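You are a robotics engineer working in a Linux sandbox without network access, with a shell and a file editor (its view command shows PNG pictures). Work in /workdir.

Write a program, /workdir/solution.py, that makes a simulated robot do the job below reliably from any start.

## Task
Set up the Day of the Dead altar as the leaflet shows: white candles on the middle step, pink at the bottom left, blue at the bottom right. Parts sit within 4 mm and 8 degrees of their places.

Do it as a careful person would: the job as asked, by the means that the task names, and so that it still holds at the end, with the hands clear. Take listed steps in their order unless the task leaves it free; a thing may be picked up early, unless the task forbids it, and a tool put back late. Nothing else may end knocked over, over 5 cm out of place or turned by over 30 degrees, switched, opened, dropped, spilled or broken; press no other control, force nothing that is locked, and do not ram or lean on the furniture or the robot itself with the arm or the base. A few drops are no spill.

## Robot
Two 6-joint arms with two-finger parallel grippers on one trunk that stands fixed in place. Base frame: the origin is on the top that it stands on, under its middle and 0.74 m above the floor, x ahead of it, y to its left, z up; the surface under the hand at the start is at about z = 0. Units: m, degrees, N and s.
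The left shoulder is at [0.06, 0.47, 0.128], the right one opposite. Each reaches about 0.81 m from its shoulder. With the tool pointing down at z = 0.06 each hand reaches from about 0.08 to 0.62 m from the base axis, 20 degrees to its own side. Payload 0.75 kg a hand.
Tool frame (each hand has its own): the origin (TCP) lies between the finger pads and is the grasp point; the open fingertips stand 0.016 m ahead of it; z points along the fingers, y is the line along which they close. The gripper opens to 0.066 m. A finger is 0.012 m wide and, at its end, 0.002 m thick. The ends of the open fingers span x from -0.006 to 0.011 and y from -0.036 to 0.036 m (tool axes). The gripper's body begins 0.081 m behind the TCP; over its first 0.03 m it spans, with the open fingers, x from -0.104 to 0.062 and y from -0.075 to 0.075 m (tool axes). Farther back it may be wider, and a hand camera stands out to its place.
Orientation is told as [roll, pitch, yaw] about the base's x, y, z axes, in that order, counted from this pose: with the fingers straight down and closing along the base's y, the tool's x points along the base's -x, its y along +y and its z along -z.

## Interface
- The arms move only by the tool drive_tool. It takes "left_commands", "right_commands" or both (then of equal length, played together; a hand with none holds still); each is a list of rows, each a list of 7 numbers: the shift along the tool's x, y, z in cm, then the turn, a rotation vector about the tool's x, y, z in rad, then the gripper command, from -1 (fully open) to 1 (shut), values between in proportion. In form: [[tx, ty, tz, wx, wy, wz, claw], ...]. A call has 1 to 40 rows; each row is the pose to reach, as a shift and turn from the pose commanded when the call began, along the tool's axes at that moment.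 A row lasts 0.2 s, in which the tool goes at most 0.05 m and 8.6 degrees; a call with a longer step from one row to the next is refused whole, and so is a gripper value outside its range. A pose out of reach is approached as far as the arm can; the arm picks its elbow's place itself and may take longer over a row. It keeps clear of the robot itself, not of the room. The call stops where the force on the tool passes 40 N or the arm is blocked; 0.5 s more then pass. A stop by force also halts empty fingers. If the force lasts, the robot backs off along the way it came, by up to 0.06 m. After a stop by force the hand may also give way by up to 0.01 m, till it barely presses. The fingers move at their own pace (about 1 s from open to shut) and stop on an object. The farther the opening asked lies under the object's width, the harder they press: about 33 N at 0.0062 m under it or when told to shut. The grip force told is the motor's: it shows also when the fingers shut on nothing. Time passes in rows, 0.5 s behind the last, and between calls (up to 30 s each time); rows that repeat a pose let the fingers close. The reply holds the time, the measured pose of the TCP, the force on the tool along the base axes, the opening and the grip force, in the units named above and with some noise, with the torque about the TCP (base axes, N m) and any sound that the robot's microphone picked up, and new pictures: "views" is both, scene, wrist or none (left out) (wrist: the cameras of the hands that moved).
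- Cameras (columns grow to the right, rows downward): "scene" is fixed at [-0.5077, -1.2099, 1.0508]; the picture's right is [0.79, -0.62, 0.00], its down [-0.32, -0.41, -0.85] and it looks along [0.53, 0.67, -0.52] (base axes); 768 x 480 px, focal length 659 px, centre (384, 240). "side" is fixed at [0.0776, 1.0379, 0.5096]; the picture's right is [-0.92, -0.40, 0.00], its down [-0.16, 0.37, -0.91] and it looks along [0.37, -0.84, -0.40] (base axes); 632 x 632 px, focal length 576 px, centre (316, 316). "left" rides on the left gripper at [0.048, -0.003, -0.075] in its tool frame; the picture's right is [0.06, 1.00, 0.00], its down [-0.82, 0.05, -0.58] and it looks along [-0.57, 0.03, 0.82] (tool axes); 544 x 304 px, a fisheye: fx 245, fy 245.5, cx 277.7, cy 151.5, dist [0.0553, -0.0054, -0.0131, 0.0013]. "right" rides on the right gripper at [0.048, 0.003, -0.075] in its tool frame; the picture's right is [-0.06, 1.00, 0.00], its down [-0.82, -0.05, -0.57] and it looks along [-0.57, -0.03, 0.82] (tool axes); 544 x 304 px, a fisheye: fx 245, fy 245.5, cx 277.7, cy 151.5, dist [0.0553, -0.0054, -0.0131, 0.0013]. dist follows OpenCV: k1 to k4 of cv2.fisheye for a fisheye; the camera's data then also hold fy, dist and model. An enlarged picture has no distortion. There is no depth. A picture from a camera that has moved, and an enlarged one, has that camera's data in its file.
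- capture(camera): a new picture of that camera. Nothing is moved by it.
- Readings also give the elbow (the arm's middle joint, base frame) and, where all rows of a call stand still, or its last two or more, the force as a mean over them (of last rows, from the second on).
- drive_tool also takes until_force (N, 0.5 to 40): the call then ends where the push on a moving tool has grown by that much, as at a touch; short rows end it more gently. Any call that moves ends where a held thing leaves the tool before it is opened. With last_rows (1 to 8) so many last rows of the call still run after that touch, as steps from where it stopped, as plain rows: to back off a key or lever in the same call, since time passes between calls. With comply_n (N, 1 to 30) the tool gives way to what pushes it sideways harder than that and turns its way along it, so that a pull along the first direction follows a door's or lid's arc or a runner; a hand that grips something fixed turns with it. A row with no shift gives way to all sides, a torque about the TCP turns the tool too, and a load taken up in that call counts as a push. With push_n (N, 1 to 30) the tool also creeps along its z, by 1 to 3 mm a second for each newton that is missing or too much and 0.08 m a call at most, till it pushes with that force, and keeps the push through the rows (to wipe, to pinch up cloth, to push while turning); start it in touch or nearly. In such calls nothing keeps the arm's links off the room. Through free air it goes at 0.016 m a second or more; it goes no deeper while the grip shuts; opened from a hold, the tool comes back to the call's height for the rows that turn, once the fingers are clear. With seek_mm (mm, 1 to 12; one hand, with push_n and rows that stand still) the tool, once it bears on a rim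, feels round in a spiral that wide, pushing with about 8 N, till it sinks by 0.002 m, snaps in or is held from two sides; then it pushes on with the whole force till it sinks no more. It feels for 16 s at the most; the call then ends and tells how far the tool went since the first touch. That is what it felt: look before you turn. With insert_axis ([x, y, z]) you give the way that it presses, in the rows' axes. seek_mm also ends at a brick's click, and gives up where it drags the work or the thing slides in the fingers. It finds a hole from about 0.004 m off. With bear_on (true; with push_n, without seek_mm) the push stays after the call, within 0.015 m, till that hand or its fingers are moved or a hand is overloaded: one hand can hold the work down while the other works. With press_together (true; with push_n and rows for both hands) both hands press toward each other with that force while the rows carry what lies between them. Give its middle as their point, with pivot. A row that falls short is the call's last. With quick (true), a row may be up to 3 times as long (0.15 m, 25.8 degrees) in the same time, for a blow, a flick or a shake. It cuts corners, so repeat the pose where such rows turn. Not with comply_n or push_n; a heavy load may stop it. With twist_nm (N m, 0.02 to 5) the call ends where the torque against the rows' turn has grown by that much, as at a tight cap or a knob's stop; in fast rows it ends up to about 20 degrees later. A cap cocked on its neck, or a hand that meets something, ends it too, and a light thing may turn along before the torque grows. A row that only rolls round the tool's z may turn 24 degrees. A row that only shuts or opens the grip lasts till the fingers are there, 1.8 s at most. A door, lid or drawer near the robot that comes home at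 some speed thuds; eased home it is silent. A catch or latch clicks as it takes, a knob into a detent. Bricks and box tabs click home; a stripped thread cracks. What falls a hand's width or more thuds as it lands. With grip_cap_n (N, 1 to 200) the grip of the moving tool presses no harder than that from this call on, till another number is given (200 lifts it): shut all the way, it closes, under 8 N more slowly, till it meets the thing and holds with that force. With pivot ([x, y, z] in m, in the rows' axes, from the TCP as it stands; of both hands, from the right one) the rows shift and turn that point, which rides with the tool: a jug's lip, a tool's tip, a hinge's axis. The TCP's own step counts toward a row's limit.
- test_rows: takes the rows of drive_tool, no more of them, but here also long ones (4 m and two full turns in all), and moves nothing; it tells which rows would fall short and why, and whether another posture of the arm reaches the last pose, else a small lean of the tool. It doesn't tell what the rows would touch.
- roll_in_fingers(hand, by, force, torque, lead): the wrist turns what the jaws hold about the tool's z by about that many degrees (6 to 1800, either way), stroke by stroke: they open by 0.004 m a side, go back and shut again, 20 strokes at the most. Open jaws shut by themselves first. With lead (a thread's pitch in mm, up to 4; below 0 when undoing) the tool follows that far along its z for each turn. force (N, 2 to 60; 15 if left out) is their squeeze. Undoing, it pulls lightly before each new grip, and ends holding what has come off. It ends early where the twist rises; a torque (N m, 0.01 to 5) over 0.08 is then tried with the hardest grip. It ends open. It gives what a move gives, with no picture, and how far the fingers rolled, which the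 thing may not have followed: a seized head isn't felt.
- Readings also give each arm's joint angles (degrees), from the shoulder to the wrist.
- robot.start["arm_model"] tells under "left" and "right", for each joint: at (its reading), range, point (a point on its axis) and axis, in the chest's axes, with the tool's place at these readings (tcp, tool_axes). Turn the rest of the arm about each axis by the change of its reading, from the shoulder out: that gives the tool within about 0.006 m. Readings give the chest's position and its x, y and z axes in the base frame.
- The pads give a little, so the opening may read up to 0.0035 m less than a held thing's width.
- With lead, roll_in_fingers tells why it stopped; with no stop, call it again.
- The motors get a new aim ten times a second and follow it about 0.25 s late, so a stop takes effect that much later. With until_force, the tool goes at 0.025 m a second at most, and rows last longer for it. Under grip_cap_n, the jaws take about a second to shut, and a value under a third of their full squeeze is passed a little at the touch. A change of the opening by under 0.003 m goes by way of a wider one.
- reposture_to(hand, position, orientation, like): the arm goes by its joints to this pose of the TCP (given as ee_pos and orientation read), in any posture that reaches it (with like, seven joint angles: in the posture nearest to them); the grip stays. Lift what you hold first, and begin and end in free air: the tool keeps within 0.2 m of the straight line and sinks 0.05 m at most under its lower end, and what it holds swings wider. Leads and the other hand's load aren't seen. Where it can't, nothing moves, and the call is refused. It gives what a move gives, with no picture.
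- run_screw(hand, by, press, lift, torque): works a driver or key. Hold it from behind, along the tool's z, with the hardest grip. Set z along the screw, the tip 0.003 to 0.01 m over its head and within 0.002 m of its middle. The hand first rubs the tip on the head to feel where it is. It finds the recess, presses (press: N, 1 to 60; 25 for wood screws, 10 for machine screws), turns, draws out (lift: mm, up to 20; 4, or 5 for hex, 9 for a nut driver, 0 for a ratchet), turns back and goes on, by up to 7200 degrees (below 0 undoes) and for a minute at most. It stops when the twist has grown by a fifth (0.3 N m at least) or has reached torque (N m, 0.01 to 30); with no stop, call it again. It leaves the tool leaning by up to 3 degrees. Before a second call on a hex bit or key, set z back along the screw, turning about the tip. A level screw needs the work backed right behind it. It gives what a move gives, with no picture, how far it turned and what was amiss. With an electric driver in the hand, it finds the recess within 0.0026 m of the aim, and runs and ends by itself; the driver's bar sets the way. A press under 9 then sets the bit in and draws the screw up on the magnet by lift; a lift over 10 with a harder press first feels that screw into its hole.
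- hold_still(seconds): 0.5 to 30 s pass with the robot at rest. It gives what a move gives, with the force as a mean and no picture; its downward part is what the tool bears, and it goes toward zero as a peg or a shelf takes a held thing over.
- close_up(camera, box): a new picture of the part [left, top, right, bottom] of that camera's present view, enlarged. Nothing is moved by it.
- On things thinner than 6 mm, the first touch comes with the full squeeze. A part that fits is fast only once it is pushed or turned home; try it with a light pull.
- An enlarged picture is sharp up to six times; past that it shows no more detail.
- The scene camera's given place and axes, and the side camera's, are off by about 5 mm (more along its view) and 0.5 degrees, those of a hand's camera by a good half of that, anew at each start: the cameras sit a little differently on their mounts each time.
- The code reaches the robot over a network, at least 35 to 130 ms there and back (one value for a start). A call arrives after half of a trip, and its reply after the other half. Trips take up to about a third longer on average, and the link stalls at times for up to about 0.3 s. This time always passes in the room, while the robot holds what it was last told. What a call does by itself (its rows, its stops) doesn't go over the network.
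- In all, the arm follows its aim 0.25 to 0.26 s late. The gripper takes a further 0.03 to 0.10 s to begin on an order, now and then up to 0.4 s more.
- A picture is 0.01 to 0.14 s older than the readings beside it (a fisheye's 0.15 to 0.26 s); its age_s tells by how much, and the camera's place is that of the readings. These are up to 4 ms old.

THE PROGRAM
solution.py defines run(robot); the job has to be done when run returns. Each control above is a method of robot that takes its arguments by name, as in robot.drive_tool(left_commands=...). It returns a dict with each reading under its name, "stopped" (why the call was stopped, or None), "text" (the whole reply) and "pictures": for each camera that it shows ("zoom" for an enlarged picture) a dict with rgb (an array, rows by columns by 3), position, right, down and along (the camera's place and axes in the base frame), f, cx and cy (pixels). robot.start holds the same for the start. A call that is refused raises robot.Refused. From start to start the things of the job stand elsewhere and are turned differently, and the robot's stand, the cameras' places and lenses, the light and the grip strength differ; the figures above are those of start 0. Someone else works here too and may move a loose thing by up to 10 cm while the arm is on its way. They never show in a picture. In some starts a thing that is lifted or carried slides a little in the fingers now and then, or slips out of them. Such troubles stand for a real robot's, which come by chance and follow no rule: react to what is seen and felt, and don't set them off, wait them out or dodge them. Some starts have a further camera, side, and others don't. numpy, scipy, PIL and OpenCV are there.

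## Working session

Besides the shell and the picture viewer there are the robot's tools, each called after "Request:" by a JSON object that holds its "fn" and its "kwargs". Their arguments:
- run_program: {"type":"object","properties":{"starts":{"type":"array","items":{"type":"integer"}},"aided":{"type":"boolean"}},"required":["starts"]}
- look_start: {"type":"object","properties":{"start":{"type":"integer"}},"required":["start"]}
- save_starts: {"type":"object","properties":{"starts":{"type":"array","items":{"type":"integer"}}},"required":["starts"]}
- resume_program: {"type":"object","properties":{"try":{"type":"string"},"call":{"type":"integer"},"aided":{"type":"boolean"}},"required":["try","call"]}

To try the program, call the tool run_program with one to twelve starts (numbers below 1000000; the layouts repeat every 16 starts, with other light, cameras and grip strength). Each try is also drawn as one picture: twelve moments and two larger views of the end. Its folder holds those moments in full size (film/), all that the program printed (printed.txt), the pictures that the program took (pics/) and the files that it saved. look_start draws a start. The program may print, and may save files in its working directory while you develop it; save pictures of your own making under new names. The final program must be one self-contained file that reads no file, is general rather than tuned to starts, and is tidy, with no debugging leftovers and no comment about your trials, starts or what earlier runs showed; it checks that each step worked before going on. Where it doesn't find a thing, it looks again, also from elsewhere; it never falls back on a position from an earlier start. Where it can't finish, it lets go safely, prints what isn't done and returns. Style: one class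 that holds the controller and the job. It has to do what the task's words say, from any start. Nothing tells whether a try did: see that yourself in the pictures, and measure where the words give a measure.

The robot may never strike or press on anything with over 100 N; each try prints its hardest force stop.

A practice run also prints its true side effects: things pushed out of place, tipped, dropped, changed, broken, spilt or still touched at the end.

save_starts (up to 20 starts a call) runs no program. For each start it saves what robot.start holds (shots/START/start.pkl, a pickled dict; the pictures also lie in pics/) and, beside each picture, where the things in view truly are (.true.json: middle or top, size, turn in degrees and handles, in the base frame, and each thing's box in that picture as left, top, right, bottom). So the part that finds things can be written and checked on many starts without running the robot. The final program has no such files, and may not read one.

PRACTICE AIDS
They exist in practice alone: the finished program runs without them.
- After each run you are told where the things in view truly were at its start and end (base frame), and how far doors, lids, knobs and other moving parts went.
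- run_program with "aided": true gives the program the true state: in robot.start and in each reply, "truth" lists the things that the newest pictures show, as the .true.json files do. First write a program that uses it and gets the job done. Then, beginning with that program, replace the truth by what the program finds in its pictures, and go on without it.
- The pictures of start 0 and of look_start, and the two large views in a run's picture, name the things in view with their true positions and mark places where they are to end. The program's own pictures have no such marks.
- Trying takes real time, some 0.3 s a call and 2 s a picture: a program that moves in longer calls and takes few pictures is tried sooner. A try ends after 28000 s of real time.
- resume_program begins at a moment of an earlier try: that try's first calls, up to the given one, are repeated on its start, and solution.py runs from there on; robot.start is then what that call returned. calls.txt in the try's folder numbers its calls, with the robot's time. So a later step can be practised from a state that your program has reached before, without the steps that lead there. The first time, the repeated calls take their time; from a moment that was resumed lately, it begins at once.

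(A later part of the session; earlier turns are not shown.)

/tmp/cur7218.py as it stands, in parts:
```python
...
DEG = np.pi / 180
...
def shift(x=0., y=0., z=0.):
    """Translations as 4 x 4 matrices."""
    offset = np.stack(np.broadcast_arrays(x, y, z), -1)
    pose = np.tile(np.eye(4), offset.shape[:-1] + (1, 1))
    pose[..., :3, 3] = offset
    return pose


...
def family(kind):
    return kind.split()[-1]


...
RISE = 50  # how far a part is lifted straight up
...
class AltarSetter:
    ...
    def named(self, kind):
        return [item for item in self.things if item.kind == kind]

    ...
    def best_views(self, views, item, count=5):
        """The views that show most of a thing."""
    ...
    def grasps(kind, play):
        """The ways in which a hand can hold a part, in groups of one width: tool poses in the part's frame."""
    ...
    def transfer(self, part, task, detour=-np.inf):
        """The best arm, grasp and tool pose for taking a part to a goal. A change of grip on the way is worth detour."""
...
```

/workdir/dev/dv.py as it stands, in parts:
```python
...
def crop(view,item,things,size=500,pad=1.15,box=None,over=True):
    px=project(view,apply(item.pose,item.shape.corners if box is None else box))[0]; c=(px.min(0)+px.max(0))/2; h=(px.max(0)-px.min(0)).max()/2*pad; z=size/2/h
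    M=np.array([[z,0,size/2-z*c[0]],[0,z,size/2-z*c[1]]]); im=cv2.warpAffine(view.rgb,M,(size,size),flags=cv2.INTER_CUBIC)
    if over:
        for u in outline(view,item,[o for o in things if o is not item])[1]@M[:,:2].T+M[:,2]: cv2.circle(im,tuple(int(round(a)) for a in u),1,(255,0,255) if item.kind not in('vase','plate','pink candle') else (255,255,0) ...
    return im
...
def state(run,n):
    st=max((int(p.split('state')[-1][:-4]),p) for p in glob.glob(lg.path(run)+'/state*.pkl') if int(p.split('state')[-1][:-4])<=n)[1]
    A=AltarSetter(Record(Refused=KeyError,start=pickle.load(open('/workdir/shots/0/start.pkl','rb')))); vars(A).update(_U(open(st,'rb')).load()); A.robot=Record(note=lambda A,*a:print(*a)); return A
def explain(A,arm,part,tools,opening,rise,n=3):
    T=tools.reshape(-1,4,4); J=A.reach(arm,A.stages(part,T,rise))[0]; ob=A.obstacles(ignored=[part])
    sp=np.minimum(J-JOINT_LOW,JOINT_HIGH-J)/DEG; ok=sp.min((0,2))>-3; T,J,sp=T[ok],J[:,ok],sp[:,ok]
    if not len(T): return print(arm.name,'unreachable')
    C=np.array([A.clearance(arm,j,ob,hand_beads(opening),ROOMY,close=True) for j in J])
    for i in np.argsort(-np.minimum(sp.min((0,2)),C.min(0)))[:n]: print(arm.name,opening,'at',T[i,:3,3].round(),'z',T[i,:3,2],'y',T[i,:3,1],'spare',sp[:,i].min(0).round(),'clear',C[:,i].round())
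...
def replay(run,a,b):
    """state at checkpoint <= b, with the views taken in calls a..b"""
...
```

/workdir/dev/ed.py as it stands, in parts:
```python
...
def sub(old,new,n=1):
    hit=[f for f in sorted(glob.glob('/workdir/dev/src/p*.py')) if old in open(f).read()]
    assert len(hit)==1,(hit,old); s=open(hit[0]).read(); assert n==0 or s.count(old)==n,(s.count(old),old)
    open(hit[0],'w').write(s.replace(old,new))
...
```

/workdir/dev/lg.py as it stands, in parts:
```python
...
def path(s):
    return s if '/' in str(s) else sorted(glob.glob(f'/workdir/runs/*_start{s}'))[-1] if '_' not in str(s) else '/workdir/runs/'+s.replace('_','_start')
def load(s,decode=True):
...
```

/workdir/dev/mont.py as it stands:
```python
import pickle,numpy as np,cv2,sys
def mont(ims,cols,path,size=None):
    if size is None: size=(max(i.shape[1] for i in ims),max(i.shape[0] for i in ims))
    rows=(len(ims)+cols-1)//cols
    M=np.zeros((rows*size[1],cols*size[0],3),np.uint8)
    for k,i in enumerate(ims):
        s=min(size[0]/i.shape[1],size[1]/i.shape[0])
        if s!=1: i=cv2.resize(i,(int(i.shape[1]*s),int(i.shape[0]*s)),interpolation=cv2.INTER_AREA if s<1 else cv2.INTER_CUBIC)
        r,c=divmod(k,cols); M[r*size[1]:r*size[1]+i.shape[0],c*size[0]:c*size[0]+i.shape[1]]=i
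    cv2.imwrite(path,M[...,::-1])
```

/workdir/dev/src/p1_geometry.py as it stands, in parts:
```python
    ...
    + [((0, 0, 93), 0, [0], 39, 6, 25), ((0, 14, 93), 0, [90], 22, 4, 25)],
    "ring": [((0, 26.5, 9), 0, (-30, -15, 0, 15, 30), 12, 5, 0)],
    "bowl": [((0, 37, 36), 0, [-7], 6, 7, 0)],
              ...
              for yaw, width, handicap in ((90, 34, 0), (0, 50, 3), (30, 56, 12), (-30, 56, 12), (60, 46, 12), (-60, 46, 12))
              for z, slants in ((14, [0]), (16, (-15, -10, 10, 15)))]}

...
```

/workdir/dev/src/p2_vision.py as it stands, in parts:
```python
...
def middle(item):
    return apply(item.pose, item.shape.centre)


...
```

```bash
cd /workdir/dev; cat src/p7_job.py; cat tail.py; cat build.sh; cat ed.py
```

```text
    # -------------------------------------------------------------- the job

    def study_altar(self, arm):
        """Finds the altar, and from several views of it the true build of an arm. Returns the views."""
        views = []
        for slope in (0, 20, 45, 30, 45, 10, 30, 20, 45):
            eyes = [view.pose[:3, 3] for view in views]
            if arm.sightings:
                joints = self.vantage(arm, middle(self.altar)[None] + 20 * UP, (370, 420), slope, eyes)
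            else:
                joints = self.vantage(arm, np.array([[*MIDDLE, 0.]]), (410, 460, 520), slope / 2, eyes)
            self.travel(arm, joints)
            if not any(each.sightings for each in self.arms):
                self.altar, self.things = None, []
                view, altar = self.picture(arm.name, WIDE), thing("altar", shift(MIDDLE[0] - 137, MIDDLE[1]))
                altar.pose = search([view], altar, scatter(altar, 220, 10, range(-20, 21, 5)), 9)
                self.altar, self.things = altar, [altar]
            views.append(self.look(arm, NEAR if arm.sightings else WIDE, rough=True))
            if len(arm.sightings) > 4:
                break
        if len(arm.sightings) < 3:
            raise LookupError("the altar is not found")
        return views

    def scan(self, arm):
        """Views of an arm's half of the table."""
        views = []
        for x, y in ((120, 60), (100, 280), (300, 520), (330, 290), (560, 480), (620, 250), (620, 20)):
            views.append(self.look_from(arm, self.vantage(arm, np.array([[x, y * arm.side, 1.]]), (410, 460, 520, 600), 0)))
        self.travel(arm, HOME)
        return views

    def survey(self):
        """Raises the hands, finds the altar and the things on the table, and lists the leaflet's steps."""
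        for arm in self.arms:
            self.anchor(arm)
            self.glide(arm, shift(z=max(0, 340 - self.tool(arm)[2, 3])) @ self.tool(arm), pace=20)
        self.go_home()
        views = [view for arm in self.arms for view in self.study_altar(arm) + self.scan(arm)]
        self.recentre()
        self.take_stock(views)
        for kind, base, spot, depth in LEAFLET:
            base = None if base is None else self.tasks[base]
            goal = (base.goal if base else self.altar.pose) @ shift(*spot)
            self.tasks.append(Record(kind=kind, base=base, goal=goal, depth=depth, slack=5 if depth < 10 else 1.5,
                                     tries=0, settled=False))
        for self.whim in (2, 3):
            if self.missing():
                self.search_table()
        self.floor = self.whim = 0

    def take_stock(self, views):
        for view in views:
            self.aim_view(view)
            self.balance(view)
        self.find_table(views)
        for kind, count in STOCK.items():
            self.seek(kind, count, views)

    def parts(self):
        """The known parts that no hand holds."""
        return [item for item in self.others(*[arm.held for arm in self.arms]) if family(item.kind) in GRASPS]

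    def recheck(self, item, views, pose=None):
        """Refits a thing that should show in the views, and forgets it if it is not there. Tells whether it is."""
        item.pose = before = item.pose if pose is None else pose
        standing = item.pose[2, 2] > .99 and item.pose[2, 3] < 3
        spread = (1.5, 1.5, .3, .2, .2, 2) if standing else (1.5, 1.5, 1.5, 1.5, 1.5, 2)
        quality = locate(views, item, self.others(item), spread, shift(*middle(item)), far=item.kind != "white candle")
        self.log("  " + {"pick_up": "before grasp", "put_down": "placed"}.get(__import__("sys")._getframe(1).f_code.co_name, "recheck"), quality, middle(item) - apply(before, item.shape.centre), untwist(item.pose @ inv(before))[3:] / DEG, item.info, item.kind, views, item)  #D
        quality = credit(views, item, self.others(item), quality)
        self.log("   credit", quality, item.kind)  #D
        if quality < .3:
            self.things = self.others(item)
        return not quality < .3

    def occupant(self, task):
        """The part that is at a task's goal or nearly so."""
        return next((part for part in self.parts()
                     if part.kind == task.kind and norm(middle(part) - apply(task.goal, part.shape.centre)) < 40), None)

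    def done(self, task):
        """Whether a task's part sits in its place; the first tries are held to a finer measure than the job asks."""
        part = self.occupant(task)
        if part is None:
            return False
        offset = middle(part) - apply(task.goal, part.shape.centre)
        turned = (inv(task.goal) @ part.pose).diagonal()
        angle = np.arccos(min(turned[2], 1) if part.kind in ROUND and part.kind != "ring" else
                          min(np.abs(turned[2 * (part.kind == "ring"):]))) / DEG
        if task.tries in (1, 2) and not task.settled:
            task.settled = norm(offset) < 3.2 and offset[2] < 1.6 + task.depth / 20 and angle < (2.5 if part.kind == "vase" else 5)
            return task.settled
        return norm(offset) < 4 and angle < 8

    def review(self, spot):
        """Looks at a place from several sides, and brings what is known of the things around it up to date."""
        views, free = [], sorted((arm for arm in self.arms if not arm.held), key=lambda arm: -arm.side * spot[1])
        self.go_home()
        for arm, slopes in zip(free[:1] + free[-1:], ((10, 45), (45,))):
            for slope in slopes:
                with suppress(LookupError):
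                    eyes = [view.pose[:3, 3] for view in views]
                    views.append(self.look_from(arm, self.vantage(arm, spot[None], (340, 400, 480), slope, eyes)))
            self.travel(arm, HOME)
        for item in self.supports()[1:] + self.parts():
            if norm(middle(item) - spot) < 250 and np.isfinite(presence(views, item, self.others(item))):
                self.recheck(item, self.best_views(views, item))
        self.restock(views, spot[:2] - 260, spot[:2] + 260)

    def missing(self):
        return {kind: count - len(self.named(kind)) for kind, count in STOCK.items() if len(self.named(kind)) < count}

    def restock(self, views, *region):
        for kind, count in self.missing().items():
            self.seek(kind, count, views, *region, anyhow=True)

    def search_table(self):
        """Looks over the whole table for the things that are missing."""
        self.log("SEARCH", self.missing())  #D
        self.go_home()
        self.restock([view for arm in self.arms if not arm.held for view in self.scan(arm)])

    def clear_back(self):
        """Brings forward the parts that would be hard to get at once the altar is set."""
        dressing = [thing(task.kind, task.goal) for task in self.tasks]
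        for part in [item for item in self.parts() if family(item.kind) not in HOLES]:
            last = max(index for index, task in enumerate(self.tasks) if task.kind == part.kind)
            if self.access(part, dressing[:last]) < self.access(part, []) - 5 and any(part is item for item in self.parts()):
                self.log("back", part.kind, middle(part))  #D
                self.attempt(self.park, part, self.tasks[last])
                for arm in self.arms:
                    self.lay_down(arm)

    def advance(self, task):
        """Does what a task needs next."""
        arm = next((arm for arm in self.arms if arm.held), None)
        if arm:
            wanted = arm.held.kind == task.kind and task.tries % 5
            if wanted and self.deliver(arm, task):
                return
            if wanted and (family(task.kind) in DETOUR or arm.slack == 30):
                return self.hand_over(arm, task)
            return self.set_aside(arm)
        for above in self.tasks:
            if above.base is task and self.occupant(above):
                return self.park(self.occupant(above), above)
        if task.base and self.occupant(task) and task.tries % 3 == 0 and self.park(self.occupant(task), task):
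            return self.advance(task.base)
        used = [self.occupant(other) for other in self.tasks if other is not task]
        parts = [self.occupant(task)] if self.occupant(task) else [part for part in self.others(*used) if part.kind == task.kind]
        if not parts:
            task.tries += 3
            return self.search_table()
        plans = [self.transfer(part, task, DETOUR.get(family(task.kind), -30 * task.tries)) for part in parts]
        plan = max(plans, key=lambda plan: plan.score)
        if np.isinf(plan.score):
            self.spot, task.tries = middle(parts[0]), task.tries + 3
            raise RuntimeError("the %s is out of reach" % task.kind)
        if plan.direct:
            self.move(plan, task)
        elif family(task.kind) in DETOUR or not self.park(plan.part, task):
            self.log("move", plan.part.kind, plan.arm.name, plan.score, middle(plan.part), "by the other hand")  #D
            self.travel(self.other(plan.arm), HOME)
            self.pick_up(plan)
            self.hand_over(plan.arm, task)

    def set_aside(self, arm):
        """Puts what a hand holds down on the table; each time that this fails, the part may be let go more askew."""
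        slack, arm.slack = arm.slack, min(3 * arm.slack, 90)
        ways = rests(arm.held.kind)[:None if slack > 10 else 1]
        if not any(self.deliver(arm, stop) for rest in ways for stop in self.parkings(arm.held, rest, slack)):
            raise RuntimeError("no place to put the %s down" % arm.held.kind)

    def attempt(self, action, *arguments):
        """Does an action; if that goes wrong, looks at the place where it did, and for whatever got lost."""
        self.spot, known = None, len(self.things)
        try:
            action(*arguments)
        except self.troubles as trouble:
            self.log("TROUBLE", repr(trouble), __import__("traceback").format_exc() if type(trouble) not in (RuntimeError, LookupError) else "")  #D
            for arm in self.arms:
                arm.shunned.append(self.tool(arm))
            with suppress(*self.troubles):
                self.go_home()
                if self.spot is not None:
                    self.review(np.append(self.spot[:2], 20))
        if len(self.things) < known:
            with suppress(*self.troubles):
                self.search_table()

    def lay_down(self, arm):
        """Frees a hand of what it holds: on a free place of the table, or else on whatever is under it."""
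        for _ in range(4):
            if arm.held:
                self.attempt(self.set_aside, arm)
        if arm.held:
            part = arm.held
            corners = apply(part.pose, part.shape.corners)
            gap = (corners[:, 2] - ground(self.others(part), corners[:, :2])).min()
            self.glide(arm, shift(z=-gap) @ self.tool(arm), pace=5)
            self.let_go(arm, part)

    def work(self):
        """Does the whole job, leaves the hands empty and clear, and tells what is not done."""
        try:
            self.survey()
            self.log("CHECKPOINT")  #D
            for self.whim in range(3):
                self.clear_back()
            self.carry_on()
        except self.troubles as trouble:
            print("Stopped:", trouble)
            self.log("CRASH", __import__("traceback").format_exc())  #D
        for arm in self.arms:
            with suppress(*self.troubles):
                self.lay_down(arm)
                self.go_home()
        undone = [task.kind for task in self.tasks if not self.done(task)] if self.tasks else ["all steps"]
        print("Not done: " + ", ".join(undone) if undone else "The altar is set up.")

    def next_task(self):
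        return next((task for task in self.tasks
                     if not self.done(task) and task.tries < 13 and (not task.base or self.done(task.base))), None)

    def carry_on(self):
        """Works through the leaflet's steps, and looks the whole altar over at the end."""
        while task := self.next_task():
            self.log("CHECKPOINT")  #D
            self.whim = min(task.tries, 3)
            task.tries += 1
            self.attempt(self.advance, task)
            if not self.next_task():
                self.log("CHECKPOINT", "final")  #D
                self.attempt(self.review, middle(self.altar) + 50 * UP)
        self.log("UNDONE", [task.kind for task in self.tasks if not self.done(task)])  #D


import pickle as _pickle, time as _time, traceback as _tb, os as _os
np.set_printoptions(precision=2, suppress=True, linewidth=220)


class _Pickler(_pickle.Pickler):
    def persistent_id(self, o):
        if isinstance(o, Record):
            for k, v in SHAPES.items():
                if v is o: return k


class _Unpickler(_pickle.Unpickler):
    def persistent_load(self, k): return SHAPES[k]


class _Proxy:
    def __init__(self, robot):
        self._r = robot; self.Refused = robot.Refused; self.start = robot.start; self.t = 0; self.notes = open('notes.txt', 'w'); self.snaps = open('snap.pkl', 'wb')
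        self._f = open('log.pkl', 'wb'); self._put('start', {}, robot.start); self.fuse = 1e9; self.rng = np.random.default_rng(int(robot.start['pictures']['scene']['rgb'].sum())); self.n = 0; self.truth = robot.start.get('truth')

    def _put(self, name, kw, reply):
        r = dict(reply)
        if r.get('pictures'):
            r['pictures'] = {k: dict(p, rgb=cv2.imencode('.jpg', np.ascontiguousarray(p['rgb']), [cv2.IMWRITE_JPEG_QUALITY, 97, cv2.IMWRITE_JPEG_SAMPLING_FACTOR, cv2.IMWRITE_JPEG_SAMPLING_FACTOR_444])[1]) for k, p in r['pictures'].items()}
        _pickle.dump((name, kw, r), self._f); self._f.flush()

    def note(self, A, *a):
        words = []; views = part = None; self.A = A
        if a[0] == '  width':
            self.fuse = self.rng.integers(10, 45) if self.rng.random() < _DROPS and not any(arm.held for arm in A.arms) else 1e9
        if a[0] == '  measure': self.fuse = 1e9
        for x in a:
            if isinstance(x, list) and x and hasattr(x[0], 'rgb'): views = x
            elif isinstance(x, Record): part = x
            else: words.append('%.2f' % x if isinstance(x, float) else str(x))
        print(self.n, '%.0f' % self.t, *words, file=self.notes, flush=True)
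        slim = lambda V, keep: [Record(**{**vars(v), 'robot': None, 'depths': {}, **({} if keep else {'rgb': None})}) for v in V]
        if views:
            arms = [{k: v for k, v in vars(arm).items() if k != 'sightings'} for arm in A.arms]
            _Pickler(self.snaps).dump(dict(n=self.n, words=words, views=slim(views, 0), part=part, things=A.things, arms=arms, altar=A.altar, table=A.table)); self.snaps.flush()
        if a[0] == 'CHECKPOINT':
            with open('state%d.pkl' % self.n, 'wb') as f:
                _Pickler(f).dump({**vars(A), 'robot': None, 'troubles': (RuntimeError, LookupError, ValueError), 'views': [], 'cameras': {k: Record(**{**vars(c), 'lens': dict(c.lens, rgb=c.lens['rgb'][..., :0])}) for k, c in A.cameras.items()}})

    def __getattr__(self, name):
        def call(**kw):
            cut = False
            if name == 'drive_tool' and self.fuse < 1e3:
                for arm in self.A.arms:
                    rows = kw.get(arm.name + '_commands')
                    if arm.held and rows:
                        if self.fuse < len(rows):
                            rows = rows[:min(self.fuse + 1, 32)]; cut = True; print(self.n, 'INJECT', arm.held.kind, file=self.notes)
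                            kw[arm.name + '_commands'] = rows + [rows[-1][:6] + [-1]] * 4 + [rows[-1]] * 4; self.fuse = 1e9
                        self.fuse -= len(rows)
            try:
                r = getattr(self._r, name)(**kw)
                if cut: r['stopped'] = 'the held thing left the tool'
            except self.Refused as e:
                self._put(name, kw, {'refused': str(e)}); self.n += 1
                raise
            self._put(name, kw, r); self.n += 1; self.t = r.get('time', self.t)
            head = r['text'].split('\n')[0]
            if name == 'drive_tool' and (not head.startswith('time') or 'sound' in r['text']): print(self.n, '  !!', r['text'].split('time:')[0][:300].strip(), [l for l in r['text'].split('\n') if 'sound' in l], file=self.notes)
            return r
        return call


def run(robot):
    t = _time.time(); cv2.setNumThreads(1); proxy = _Proxy(robot)
    try:
        if _RESUME:
            A = AltarSetter.__new__(AltarSetter); vars(A).update(_Unpickler(open(_RESUME, 'rb')).load()); A.robot = proxy; A.troubles += (robot.Refused,)
            A.carry_on()
        else:
            AltarSetter(proxy).work()
    except Exception:
        print(_tb.format_exc()); print('CRASH', _tb.format_exc(), file=proxy.notes, flush=True)
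    print('real %.0f cpu %.0f' % (_time.time() - t, _time.process_time()))
cd /workdir/dev; cat src/p*.py tail.py > ../solution.py; echo "_RESUME = '$1'; _DROPS = ${DROPS:-0}" >> ../solution.py; python -m py_compile ../solution.py
import re,glob
def sub(old,new,n=1):
    hit=[f for f in sorted(glob.glob('/workdir/dev/src/p*.py')) if old in open(f).read()]
    assert len(hit)==1,(hit,old); s=open(hit[0]).read(); assert n==0 or s.count(old)==n,(s.count(old),old)
    open(hit[0],'w').write(s.replace(old,new))
def put(text,name=None):
    """replace the function or method of that name (default: the first def in text) by text"""
    text=text.strip('\n'); name=name or re.search(r'def (\w+)',text).group(1)
    for f in sorted(glob.glob('/workdir/dev/src/p*.py')):
        L=open(f).read().split('\n')
        for i,l in enumerate(L):
            m=re.match(r'( {0,4})def %s\('%name,l)
            if m:
                j=i+1
                while j<len(L) and (not L[j].strip() or L[j].startswith(m.group(1)+' ')): j+=1
                while not L[j-1].strip(): j-=1
                while L[i-1].strip().startswith('@'): i-=1
                if not text: j+=1 if m.group(1) else 2
                open(f,'w').write('\n'.join(L[:i]+(text.split('\n') if text else [])+L[j:])); return
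    raise KeyError(name)
```

```bash
cd /workdir/dev; sh build.sh; cat dv.py; cat lg.py; cat ev.sh nt.sh; cat rmap.py
```

```text
import glob,time,sys,os
os.environ.setdefault('OMP_NUM_THREADS','1'); os.environ.setdefault('OPENBLAS_NUM_THREADS','1')
_src=''.join(open(f).read() for f in sorted(glob.glob('/workdir/dev/src/p*.py')))
_fn='/tmp/cur%d.py'%os.getpid(); open(_fn,'w').write(_src)
exec(compile(_src,_fn,'exec'))
import pickle
import lg
from mont import mont
np.set_printoptions(precision=2,suppress=True,linewidth=220)
cv2.setNumThreads(1)
TRUTH=pickle.load(open('/workdir/dev/truth.pkl','rb'))
def draw(view,things,only=None,z=1):
    im=cv2.resize(view.rgb,None,fx=z,fy=z,interpolation=cv2.INTER_CUBIC)
    for t in only or things:
        for u in (outline(view,t,[o for o in things if o is not t])[1]+.5)*z: im[int(u[1]),int(u[0])]=(255,0,0) if t.kind not in('vase','plate') else (255,255,0)
    return im
def frames_of(s):
    L=lg.load(s); A=AltarSetter(Record(Refused=KeyError,start=L[0][2])); out=[]
    for n,kw,r in L[1:]:
        if 'left_ee_pos' in r: last=r
        if n in('close_up','capture'): out.append((kw['camera'],list(r['pictures'].values())[0],last))
    return A,out
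def cal(s):
    pose,arms,cams,V=pickle.load(open(f'/tmp/cal{s}.pkl','rb'))
    A=AltarSetter(Record(Refused=KeyError,start=pickle.load(open(f'/workdir/shots/{int(s)%16}/start.pkl','rb'))))
    for a,b in zip(A.arms,arms): vars(a).update(vars(b))
    for k in cams: vars(A.cameras[k]).update(vars(cams[k]))
    A.altar=thing('altar',pose); A.things=[A.altar]
    for v in V.values(): A.aim_view(v); A.balance(v)
    A.views=[V[i] for i in sorted(V)]
    return A
NM={'wooden cross':'cross','clay candlestick':'candlestick','altar candle':'candle','bud vase':'vase','paper marigold':'marigold','cane arch':'arch','vine ring':'ring','gourd bowl':'bowl','clay saucer':'plate'}
def world(s):
    A=cal(s); A.find_table(A.views); A.things+=[thing(k,p) for k,p in pickle.load(open(f'/tmp/things{s}.pkl','rb'))[1:]]
    return A
def label(v,things,robot,A,D):
    px=lattice(v,4); d=rays(v,px.reshape(-1,2)); e=v.pose[:3,3]; lab=np.where(A.on_table(floor_spots(v,d),20),0,999); dep=np.full(len(d),np.inf); names={0:('table',0)}
    for i,t in enumerate(things+robot):
        z,c=cast([t],e,d); m=z<dep; dep[m]=z[m]; lab[m]=(i+1)*20+c[m]
        if t.kind not in('link','finger','mast','pedestal'):
            for k in set(c[m]): names[(i+1)*20+k]=(t.kind,int(k))
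    lab=lab.reshape(px.shape[:2]).astype('f4'); ok=cv2.morphologyEx(lab,cv2.MORPH_GRADIENT,cv2.getStructuringElement(cv2.MORPH_CROSS,(3,3)))==0
    T=(log_colour(sample(v.rgb,px))-v.white)@TONES
    for k,n in names.items():
        x=T[ok&(lab==k)]; D.setdefault(n,[]).append(x[np.random.permutation(len(x))[:150]])
def gmm(x,k):
    x=x[np.random.permutation(len(x))[:8000]]; o=np.array_split(x[x[:,0].argsort()],k); m=np.array([np.median(a,0) for a in o]); s=np.array([a.std(0) for a in o]); w=np.ones(k)/k
    for _ in range(40):
        d=(((x[:,None]-m)/s)**2).sum(2); p=w*(1+d/8)**-5.5/s.prod(1); r=p/(p.sum(1,keepdims=True)+.5); u=r*11/(8+d); w=r.sum(0)/r.sum()
        m=u.T@x/u.sum(0)[:,None]; s=np.sqrt((u[...,None]*(x[:,None]-m)**2).sum(0)/r.sum(0)[:,None])
    return ' | '.join('%.2f %s %s'%a for a in zip(w,m,s))
def show_colours(D):
    ims=[]
    for n,x in sorted(D.items(),key=lambda a:a[0][1]):
        x=np.vstack(x)
        if len(x)<30: continue
        print(n,len(x),gmm(x,2)); im=np.full((200,400,3),255,'u1'); im[100]=200; im[:,100]=200; im[:,200]=0; im[:,300]=200; im[-1]=0; im[:,-1]=0
        c=np.clip(np.exp(x@inv(TONES)+5.4)-10,0,255)
        im[np.clip(100-x[:,2]*80,0,199).astype(int),np.clip(100+x[:,1]*100,0,199).astype(int)]=c
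        im[np.clip(20-x[:,0]*60,0,199).astype(int),np.clip(300+(x[:,2] if n[1] in(1,2,5,6,7) else x[:,1])*100,200,399).astype(int)]=c
        cv2.putText(im,str(n),(2,12),0,.45,(0,0,0)); ims.append(im)
    mont(ims,4,'/tmp/a.png')
def crop(view,item,things,size=500,pad=1.15,box=None,over=True):
    px=project(view,apply(item.pose,item.shape.corners if box is None else box))[0]; c=(px.min(0)+px.max(0))/2; h=(px.max(0)-px.min(0)).max()/2*pad; z=size/2/h
    M=np.array([[z,0,size/2-z*c[0]],[0,z,size/2-z*c[1]]]); im=cv2.warpAffine(view.rgb,M,(size,size),flags=cv2.INTER_CUBIC)
    if over:
        for u in outline(view,item,[o for o in things if o is not item])[1]@M[:,:2].T+M[:,2]: cv2.circle(im,tuple(int(round(a)) for a in u),1,(255,0,255) if item.kind not in('vase','plate','pink candle') else (255,255,0),-1)
    return im
def true_things(s):
    out=[]
    for t in TRUTH[int(s)%16]:
        k=NM[t['name']]; out.append((k,np.array(t['centre'])*1000))
    return out
def at(A,c,r=70,n=3,size=400):
    it=thing('x',shift(*c),shape(solid(ball(0,r),WHITE))); ims=[]
    for v in A.best_views(A.views,thing('x',shift(*c),SHAPES['vase']))[::-1][:n]:
        px=project(v,apply(it.pose,it.shape.corners))[0]; c0=(px.min(0)+px.max(0))/2; h=(px.max(0)-px.min(0)).max()/2; z=size/2/h
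        M=np.array([[z,0,size/2-z*c0[0]],[0,z,size/2-z*c0[1]]]); im=cv2.warpAffine(v.rgb,M,(size,size),flags=cv2.INTER_CUBIC)
        for t in A.things:
            for u in outline(v,t,A.others(t))[1]@M[:,:2].T+M[:,2]: cv2.circle(im,tuple(int(round(a)) for a in u),1,(255,0,255),-1)
        ims.append(im)
    return ims+[np.zeros((size,size,3),'u1')]*(n-len(ims))
class _U(pickle.Unpickler):
    def persistent_load(self,k): return SHAPES[k]
def snaps(run):
    f=open(lg.path(run)+'/snap.pkl','rb'); S=[]
    while True:
        try: S.append(_U(f).load())
        except EOFError: return S
_logs={}
def revive(run,S):
    if run not in _logs: _logs.clear(); _logs[run]=lg.load(run,False)
    L=_logs[run]; A=AltarSetter(Record(Refused=KeyError,start=pickle.load(open('/workdir/shots/0/start.pkl','rb'))))
    for a,b in zip(A.arms,S['arms']): vars(a).update(b)
    A.things,A.altar,A.table,A.floor=S['things'],S['altar'],S['table'],0
    for v in S['views']:
        v.rgb=cv2.GaussianBlur(cv2.imdecode(list(L[v.n][2]['pictures'].values())[0]['rgb'],1),(0,0),.6); p=v.pose; A.aim_view(v); v.pose=p
    return A,S['views'],S['part']
def snap(run,n,k=-1): return revive(run,[S for S in snaps(run) if S['n']==n][k])
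PAINT=np.array([(0,110,110),(255,255,255),(220,200,170),(60,60,60),(200,80,40),(220,190,60),(150,110,70),(255,140,0),(0,190,0),(120,140,40),(255,80,170),(40,100,255),(150,50,200),(200,200,200),(30,30,30)])
def classes(v):
    P=np.stack([share(v,v.rgb,c)*(1 if c not in(WAX,WHITE) else .8) for c in range(15)],-1)
    im=PAINT[P.argmax(2)].astype('u1'); im[P.max(2)<.3]=(255,0,0); return im
def survey(run):
    L=lg.load(run,False); st=sorted(glob.glob(lg.path(run)+'/state*.pkl'),key=lambda p:int(p.split('state')[-1][:-4]))[0]; N=int(st.split('state')[-1][:-4])
    A=AltarSetter.__new__(AltarSetter); vars(A).update(_U(open(st,'rb')).load()); A.robot=Record(); A.views=[]; A.found=A.things; A.things=[A.altar]; A.table=Record(pose=shift(*MIDDLE), half=np.array([380, 580]))
    for n,kw,r in L[1:N+1]:
        if 'left_ee_pos' in r: A.read(r)
        if n=='close_up':
            p=r['pictures']['zoom']; A.views.append(A.make_view(kw['camera'],dict(p,rgb=cv2.imdecode(p['rgb'],1))))
    return A
def state(run,n):
    st=max((int(p.split('state')[-1][:-4]),p) for p in glob.glob(lg.path(run)+'/state*.pkl') if int(p.split('state')[-1][:-4])<=n)[1]
    A=AltarSetter(Record(Refused=KeyError,start=pickle.load(open('/workdir/shots/0/start.pkl','rb')))); vars(A).update(_U(open(st,'rb')).load()); A.robot=Record(note=lambda A,*a:print(*a)); return A
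def explain(A,arm,part,tools,opening,rise,n=3):
    T=tools.reshape(-1,4,4); J=A.reach(arm,A.stages(part,T,rise))[0]; ob=A.obstacles(ignored=[part])
    sp=np.minimum(J-JOINT_LOW,JOINT_HIGH-J)/DEG; ok=sp.min((0,2))>-3; T,J,sp=T[ok],J[:,ok],sp[:,ok]
    if not len(T): return print(arm.name,'unreachable')
    C=np.array([A.clearance(arm,j,ob,hand_beads(opening),ROOMY,close=True) for j in J])
    for i in np.argsort(-np.minimum(sp.min((0,2)),C.min(0)))[:n]: print(arm.name,opening,'at',T[i,:3,3].round(),'z',T[i,:3,2],'y',T[i,:3,1],'spare',sp[:,i].min(0).round(),'clear',C[:,i].round())
Refused=KeyError
def replay(run,a,b):
    """state at checkpoint <= b, with the views taken in calls a..b"""
    if run not in _logs: _logs.clear(); _logs[run]=lg.load(run,False)
    L=_logs[run]; A=state(run,b); V=[]; A.robot=Record(); keep=[(x.reading,x.width) for x in A.arms]
    for i,(n,kw,r) in enumerate(L[:b+1]):
        if i<a-6: continue
        if 'left_ee_pos' in r: A.read(r)
        if n=='close_up' and i>=a:
            p=r['pictures']['zoom']; V.append(A.make_view(kw['camera'],dict(p,rgb=cv2.imdecode(p['rgb'],1))))
    return A,V
def around_point(A,v,c,r=100,size=400):
    it=thing('x',shift(*c),shape(solid(ball(0,r),WHITE))); px=project(v,apply(it.pose,it.shape.corners))[0]; c0=(px.min(0)+px.max(0))/2; h=(px.max(0)-px.min(0)).max()/2; z=size/2/h
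    M=np.array([[z,0,size/2-z*c0[0]],[0,z,size/2-z*c0[1]]]); im=cv2.warpAffine(v.rgb,M,(size,size),flags=cv2.INTER_CUBIC)
    for t in A.things:
        if norm(middle(t)-c)<r and t.kind!='altar':
            for u in outline(v,t,A.others(t))[1]@M[:,:2].T+M[:,2]: cv2.circle(im,tuple(int(round(a)) for a in u),0,(255,0,0),-1)
    return im
import pickle,cv2,glob,numpy as np
from mont import mont
def path(s):
    return s if '/' in str(s) else sorted(glob.glob(f'/workdir/runs/*_start{s}'))[-1] if '_' not in str(s) else '/workdir/runs/'+s.replace('_','_start')
def load(s,decode=True):
    L=[]; f=open(path(s)+'/log.pkl','rb')
    while True:
        try: e=pickle.load(f)
        except Exception: break
        if decode:
            for p in (e[2].get('pictures') or {}).values(): p['rgb']=cv2.imdecode(p['rgb'],1)
        L.append(e)
    return L
def pics(L): return [(i,kw['camera'],list(r['pictures'].values())[0]) for i,(n,kw,r) in enumerate(L) if n in('close_up','capture') and 'pictures' in r]
for d in /workdir/runs/$1_*; do echo "== ${d##*start}: $(grep -E 'INJECT|TROUBLE|SEARCH|UNDONE|CRASH| lean|no watch' $d/notes.txt | sed -E "s/^([0-9]+) [0-9]+ /\1 /; s/TROUBLE [A-Za-z]*\(.//; s/.\) *$//; s/the (left|right) arm stopped: //; s/the //g; s/[{}']//g; s/  */ /g" | awk '{k=$0; sub(/^[0-9]+ /,"",k); if(k==p){c++}else{if(c)printf "x%d",c+1; c=0; printf "; %s",$0}; p=k}' | cut -c1-${2:-700})"; done
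# nt.sh run from to [extra filter]
grep -v -E "register|land|credit|presence|seek|CHECKP${4:+|$4}" /workdir/runs/$(echo $1 | sed 's/_/_start/')/notes.txt | awk -v a=$2 -v b=$3 '($1+0>=a && $1+0<=b)' | sed -E 's/^([0-9]+) [0-9]+ /\1 /; s/  */ /g' | cut -c1-170
from dv import *
A=state('018_50',226); A.things=[]; arm=A.arms[1]; arm.shunned=[]; ob=A.obstacles(); R=list(range(660,830,20)); print(' '*14,R)
for k in sys.argv[1:]:
    for yaw in ((0,45,90,135,180) if k in('marigold','tamal') else [0]):
      for dz in ((0,-1) if yaw==0 else [0]):
        out=[]
        for r in R:
            p=thing(k,shift(*(arm.base[:2,3]+r*np.array([.8,.6])),dz)@turn('z',(yaw+36.9)*DEG)@rests(k)[0])
            out.append(max(A.ease(arm,A.stages(p,p.pose@g.tools,RISE),ob,g.opening).max(initial=-np.inf)-g.cost for g in A.grasps(k,8)+A.grasps(k,16)))
        print('%-8s %3d %2d'%(k[:8],yaw,dz),' '.join('%4.0f'%x for x in out))
```

```bash
cd /workdir/dev; time python rmap.py ring tamal bowl plate vase candlestick
```

```text
               [660, 680, 700, 720, 740, 760, 780, 800, 820]
ring       0  0  -15  -16  -17  -20 -inf -inf -inf -inf -inf
ring       0 -1  -20  -23  -26  -30 -inf -inf -inf -inf -inf
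tamal      0  0  -11  -12  -12  -16  -15 -inf -inf -inf -inf
tamal      0 -1  -11  -12  -12  -17  -15 -inf -inf -inf -inf
tamal     45  0  -10  -13  -19  -22  -27  -51 -inf -inf -inf
tamal     90  0   -8   -9   -9  -13  -12 -inf -inf -inf -inf
tamal    135  0  -10  -13  -20  -22  -27  -51 -inf -inf -inf
tamal    180  0  -11  -12  -12  -16  -15 -inf -inf -inf -inf
bowl       0  0   -7   -8   -8   -9  -11  -16 -inf -inf -inf
bowl       0 -1   -7   -8   -8   -9  -11  -17 -inf -inf -inf
plate      0  0   -8   -8   -9   -9   -9  -11  -14 -inf -inf
plate      0 -1   -8   -9   -9   -9  -10  -12  -15 -inf -inf
vase       0  0   -8   -8   -9  -10  -12  -18 -inf -inf -inf
vase       0 -1   -8   -8   -9  -10  -12  -18 -inf -inf -inf
candlest   0  0   -8   -8   -9  -10  -11  -20 -inf -inf -inf
candlest   0 -1   -8   -8   -9  -10  -11  -20 -inf -inf -inf
real	0m17.831s
user	0m12.283s
sys	0m0.287s
```

```bash
cd /workdir/dev; ls ../runs | tr '\n' ' '; echo; grep -l "ring is out of reach" ../runs/*/notes.txt; sh nt.sh 018_50 200 420 "dipped|lowered|at grasp|width|measure" | grep -E "ring|TROUBLE|back" | head -30
```

```text
002_start1 003_start4 004_start1 005_start1 005_start4 006_start4 006_start9 007_start9 008_start16 008_start17 008_start18 008_start19 009_start20 009_start21 009_start22 009_start23 009_start24 009_start25 009_start26 009_start27 009_start28 009_start29 009_start30 009_start31 010_start16 010_start17 010_start21 010_start23 011_start16 011_start17 012_start16 013_start16 014_start17 014_start23 014_start24 014_start27 015_start24 016_start32 016_start34 016_start35 016_start36 016_start37 016_start38 016_start41 016_start42 016_start44 016_start45 016_start46 016_start47 017_start32 017_start33 017_start36 017_start37 017_start38 017_start39 017_start40 017_start45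 018_start48 018_start49 018_start50 018_start51 018_start53 018_start55 018_start58 018_start59 
../runs/018_start50/notes.txt
226 TROUBLE RuntimeError('the ring is out of reach') 
236 recheck 0.81 [-0.16 -0.41 0.15] [0.01 0. 0.45] [0.81] ring
236 TROUBLE RuntimeError('the ring is out of reach') 
244 recheck 0.82 [0.34 0.24 0.05] [-0. 0.01 0.75] [0.82] ring
244 move ring right -81.93 [600.81 -1.12 8.53] to [372.87 70.14 59. ] tilt 40.00 open 28
247 before grasp 0.76 [ 0.02 -0.1 0.05] [ 0.01 0. -0.11] [0.76 0.78 0.78 0.79] ring
260 placed 0.83 [ 0.22 -0.85 -0.7 ] [-0.75 0.36 0.31] [0.83] ring
331 TROUBLE RuntimeError('the fingers missed the candlestick') 
403 TROUBLE RuntimeError('the right arm stopped: the pink candle slipped out') 
```

```bash
cd /workdir/dev; cat > /tmp/e.py <<'EOF'
from ed import *
sub('''    "ring": [((0, 26.5, 9), 0, (-30, -15, 0, 15, 30), 12, 5, 0)],''',
'''    "ring": [((0, 26.5, 9), 0, (-30, -15, 0, 15, 30), 12, 5, 0), ((0, 25, 11), 0, (-38, -30, -22), 12, 4, 15)],''')
sub('''for z, slants in ((14, [0]), (16, (-15, -10, 10, 15)))]}''','''for z, slants in ((14, [0]), (16, (-15, -10, 10, 15)), (18, (-30, -22, 22, 30)))]}''')
EOF
python - < /tmp/e.py; time python rmap.py ring tamal
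python - <<'EOF'
import lg,numpy as np
for r in ('008_18','016_34','018_50'):
    L=lg.load(r,False); print(r,[(t['name'],np.round(np.array(t['centre'])*1000)) for t in L[0][2]['truth'] if 'ring' in t['name'] or 'bowl' in t['name']])
EOF
```

```text
               [660, 680, 700, 720, 740, 760, 780, 800, 820]
ring       0  0  -15  -16  -17  -20  -50 -inf -inf -inf -inf
ring       0 -1  -20  -23  -26  -30 -inf -inf -inf -inf -inf
tamal      0  0  -11  -12  -12  -16  -15 -inf -inf -inf -inf
tamal      0 -1  -11  -12  -12  -17  -15 -inf -inf -inf -inf
tamal     45  0  -10  -13  -19  -22  -27  -51 -inf -inf -inf
tamal     90  0   -8   -9   -9  -13  -12  -40 -inf -inf -inf
tamal    135  0  -10  -13  -20  -22  -27  -51 -inf -inf -inf
tamal    180  0  -11  -12  -12  -16  -15 -inf -inf -inf -inf
008_18 [('vine ring', array([603.,  -1.,   8.])), ('gourd bowl', array([ 403., -479.,   21.]))]
016_34 [('vine ring', array([603.,  -1.,   8.])), ('gourd bowl', array([ 402., -479.,   21.]))]
018_50 [('vine ring', array([603.,  -1.,   8.])), ('gourd bowl', array([ 402., -479.,   21.]))]
real	0m12.402s
user	0m11.424s
sys	0m0.143s
```

```bash
cd /workdir/dev; cat > /tmp/t.py <<'EOF'
from dv import *
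A=state('018_50',226); r=A.named('ring')[0]; print(middle(r), r.pose[:3,3], r.pose[:3,2],[a.base[:3,3] for a in A.arms],[a.offsets/DEG for a in A.arms])
task=A.tasks[6]; p0=r.pose
for a in A.arms: a.shunned=[]
for dx in (0,4,10,20):
  for dz in (0,-.5,-1):
    r.pose=shift(dx,0,dz)@p0; pl=A.transfer(r,task,-30); print(dx,dz,round(pl.score),pl.direct,getattr(pl,'arm',Record(name='')).name,getattr(pl,'group',Record(cost=0)).cost)
r.pose=p0
for a in A.arms:
  for g in A.grasps('ring',8): explain(A,a,r,r.pose@g.tools,g.opening,RISE,2)
EOF
python - < /tmp/t.py
```

```text
[600.63  -0.96   8.32] [600.62  -0.96   0.02] [0. 0. 1.] [array([ 59.87, 467.71, 128.35]), array([  59.93, -467.94,  129.73])] [array([-1.16, -0.34, -0.23,  3.35,  0.26,  2.2 ]), array([ 0.16,  0.03,  0.64, -1.11,  0.28, -2.43])]
0 0 -72 False right 19.0
0 -0.5 -79 False right 19.0
0 -1 -87 False right 19.0
4 0 -51 False right 0.0
4 -0.5 -51 False right 0.0
4 -1 -51 False right 0.0
10 0 -48 False right 0.0
10 -0.5 -50 False right 0.0
10 -1 -53 False right 0.0
20 0 -69 True right 19.0
20 -0.5 -75 True right 19.0
20 -1 -86 True right 19.0
left 20 at [626.  15.  15.] z [-0.04 -0.67 -0.74] y [-0.94 -0.23  0.26] spare [ 91.  -3.  -2. 110.  43.  29.] clear [-7.  2. 13. 16. -9. -5.  9.]
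left 20 at [628.  11.  19.] z [-0.04 -0.67 -0.74] y [ 0.94  0.23 -0.26] spare [ 91.  -2.  -2. 110.  43. 115.] clear [ -9.   0.  11.  16. -10.  -5.   9.]
left 20 at [622.  21.  18.] z [ 0.2  -0.88 -0.43] y [ 0.76  0.42 -0.5 ] spare [93.  1. 17. 75. 33. 99.] clear [-0.  9. 15. 15.  8.  8. 15.]
left 20 at [578.  21.  19.] z [-0.06 -0.86 -0.51] y [ 0.68 -0.41  0.61] spare [93. -1.  8. 87. 50. 24.] clear [-1. 16. 16. 16. 10.  7. 16.]
right 20 at [617. -25.  19.] z [ 0.32  0.59 -0.74] y [-0.67  0.69  0.26] spare [ 87.   5.   9. 120.  28. 140.] clear [ 1. 16. 16. 16. 16. 16. 16.]
right 20 at [587. -30.  19.] z [ 0.26  0.43 -0.87] y [0.45 0.74 0.5 ] spare [ 83.   6.   2. 136.  42.  98.] clear [-1.  6.  3.  3. 15. 15.  8.]
right 20 at [615. -27.  20.] z [ 0.38  0.71 -0.6 ] y [-0.64  0.67  0.38] spare [ 88.  11.  30.  92.  16. 117.] clear [ 5. 16. 16. 16. 16. 16. 16.]
right 20 at [594. -33.  20.] z [ 0.17  0.59 -0.79] y [0.22 0.76 0.62] spare [ 88.   5.   4. 119.  42. 121.] clear [ 4. 12. 16. 16. 16. 16. 16.]
```

```bash
cd /workdir/dev; sh nt.sh 018_51 478 515 "dipped|lowered|at grasp|width|recheck"; cat > /tmp/t.py <<'EOF'
from dv import *
A,V=replay('018_51',487,512)
c=[t for t in A.things if 'candle' in t.kind and 'stick' not in t.kind and abs(t.pose[2,2])<.5]
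print([(t.kind,middle(t),t.pose[:3,2]) for t in c],len(V))
if c:
  t=c[0]; W=A.best_views(V,t,8)[::-1]
  mont([crop(v,t,A.things,380,1.5,over=False) for v in W],4,'/tmp/a.png')
EOF
python - < /tmp/t.py
```

```text
487 move white candle right -43.28 [ 404.81 -242.78 43.64] by the other hand
490 before grasp 0.80 [ 0.12 0.38 -0.08] [-0.02 -0.05 0.16] [0.8] white candle
499 measure 0.69 [ 0.87 0.19 -0.88 -0.1 -0.15 0.22] [0.69 0.69 0.71 0.68]
504 deliver white candle left [321.63 25.48 81. ]
508 measure 0.53 [ 0.31 0.15 0.68 -0.03 -0.25 0.05] [0.53 0.54 0.55 0.45]
515 placed 0.46 [1.96 0.82 0.22] [ 0.42 0.21 -0.07] [0.46 0.51] white candle
515 move pink candle right -21.81 [ 376.27 -260.86 52.43] to [225.14 254.86 49. ] tilt 60.00 open 34
[] 5
```

```bash
cd /workdir/dev; sh nt.sh 018_51 455 488 "dipped|lowered|at grasp|width|recheck"; grep -h -E "INJECT .*candle$|candle slipped" ../runs/*/notes.txt | wc -l; grep -E "candle slipped" ../runs/*/notes.txt | sed -E 's/.*runs.//; s/.notes.txt//; s/TROUBLE.*stopped: //' 
```

```text
455 before grasp 0.93 [-1.07 0.03 0.43] [-0.29 -0.15 0.03] [0.93] white candle
461 measure 0.70 [ 0.09 0.01 1.06 -0.67 -1.06 0.47] [0.7 0.7 0.67 0.52]
470 placed 0.60 [-1.11 -0.96 0.47] [-0.95 0.96 -0.04] [0.6 0.59] white candle
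470 move white candle right -13.48 [ 374.52 -210.65 51.56] to [321.63 25.48 81. ] tilt 20.00 open 34
473 before grasp 0.78 [-0.54 0.32 1.03] [-0.52 -0.06 -0. ] [0.78 0.8 ] white candle
475 INJECT white candle
477 TROUBLE RuntimeError('the right arm stopped: the white candle slipped out') 
487 move white candle right -43.28 [ 404.81 -242.78 43.64] by the other hand
22
018_start48:601 1747 the white candle slipped out') 
018_start48:635 1852 the pink candle slipped out') 
018_start48:966 2986 the blue candle slipped out') 
018_start49:350 927 the white candle slipped out') 
018_start50:403 1054 the pink candle slipped out') 
018_start51:477 1305 the white candle slipped out') 
018_start53:353 965 the white candle slipped out') 
018_start53:409 1184 the pink candle slipped out') 
018_start53:458 1337 the pink candle slipped out') 
018_start55:537 1533 the white candle slipped out') 
018_start59:537 1504 the white candle slipped out') 
```

```bash
cd /workdir/dev; cat > /tmp/t.py <<'EOF'
from dv import *
cases=[('018_48',601),('018_48',635),('018_48',966),('018_49',350),('018_50',403),('018_51',477),('018_53',353),('018_53',409),('018_53',458),('018_55',537),('018_59',537)]
ims=[]; out=[]
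for run,n in cases:
    N=sorted(int(p.split('state')[-1][:-4]) for p in glob.glob(lg.path(run)+'/state*.pkl')); b=min(x for x in N if x>n)
    A,V=replay(run,n,b)
    c=[t for t in A.things if family(t.kind)=='candle' and abs(t.pose[2,2])<.9]
    print(run,n,b,[(t.kind,middle(t).round(),t.pose[:3,2]) for t in c],len(V))
    for t in c[-1:]:
        W=A.best_views(V,t,3)[::-1]
        ims+=([crop(v,t,A.things,250,1.3,over=False) for v in W]+[np.zeros((250,250,3),'u1')]*3)[:3]
mont(ims,6,'/tmp/a.png')
EOF
python - < /tmp/t.py
```

```text
018_48 601 611 [] 3
018_48 635 675 [('pink candle', array([393.,  32.,  90.]), array([0.75, 0.49, 0.44]))] 17
018_48 966 976 [('pink candle', array([379.,  21.,  87.]), array([0.88, 0.3 , 0.37])), ('blue candle', array([ 419., -263.,   43.]), array([0.87, 0.5 , 0.  ]))] 3
018_49 350 360 [] 3
018_50 403 413 [] 3
018_51 477 487 [('white candle', array([ 405., -243.,   44.]), array([-0.98,  0.21,  0.01]))] 3
018_53 353 363 [] 3
018_53 409 450 [('white candle', array([450.,  51.,  88.]), array([ 0., -1.,  0.])), ('pink candle', array([371.,  14., 103.]), array([-0.66,  0.75,  0.  ]))] 17
018_53 458 468 [('white candle', array([450.,  51.,  88.]), array([ 0., -1.,  0.])), ('pink candle', array([223., 151.,  39.]), array([0.07, 1.  , 0.06]))] 3
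018_55 537 547 [] 3
018_59 537 547 [] 3
```

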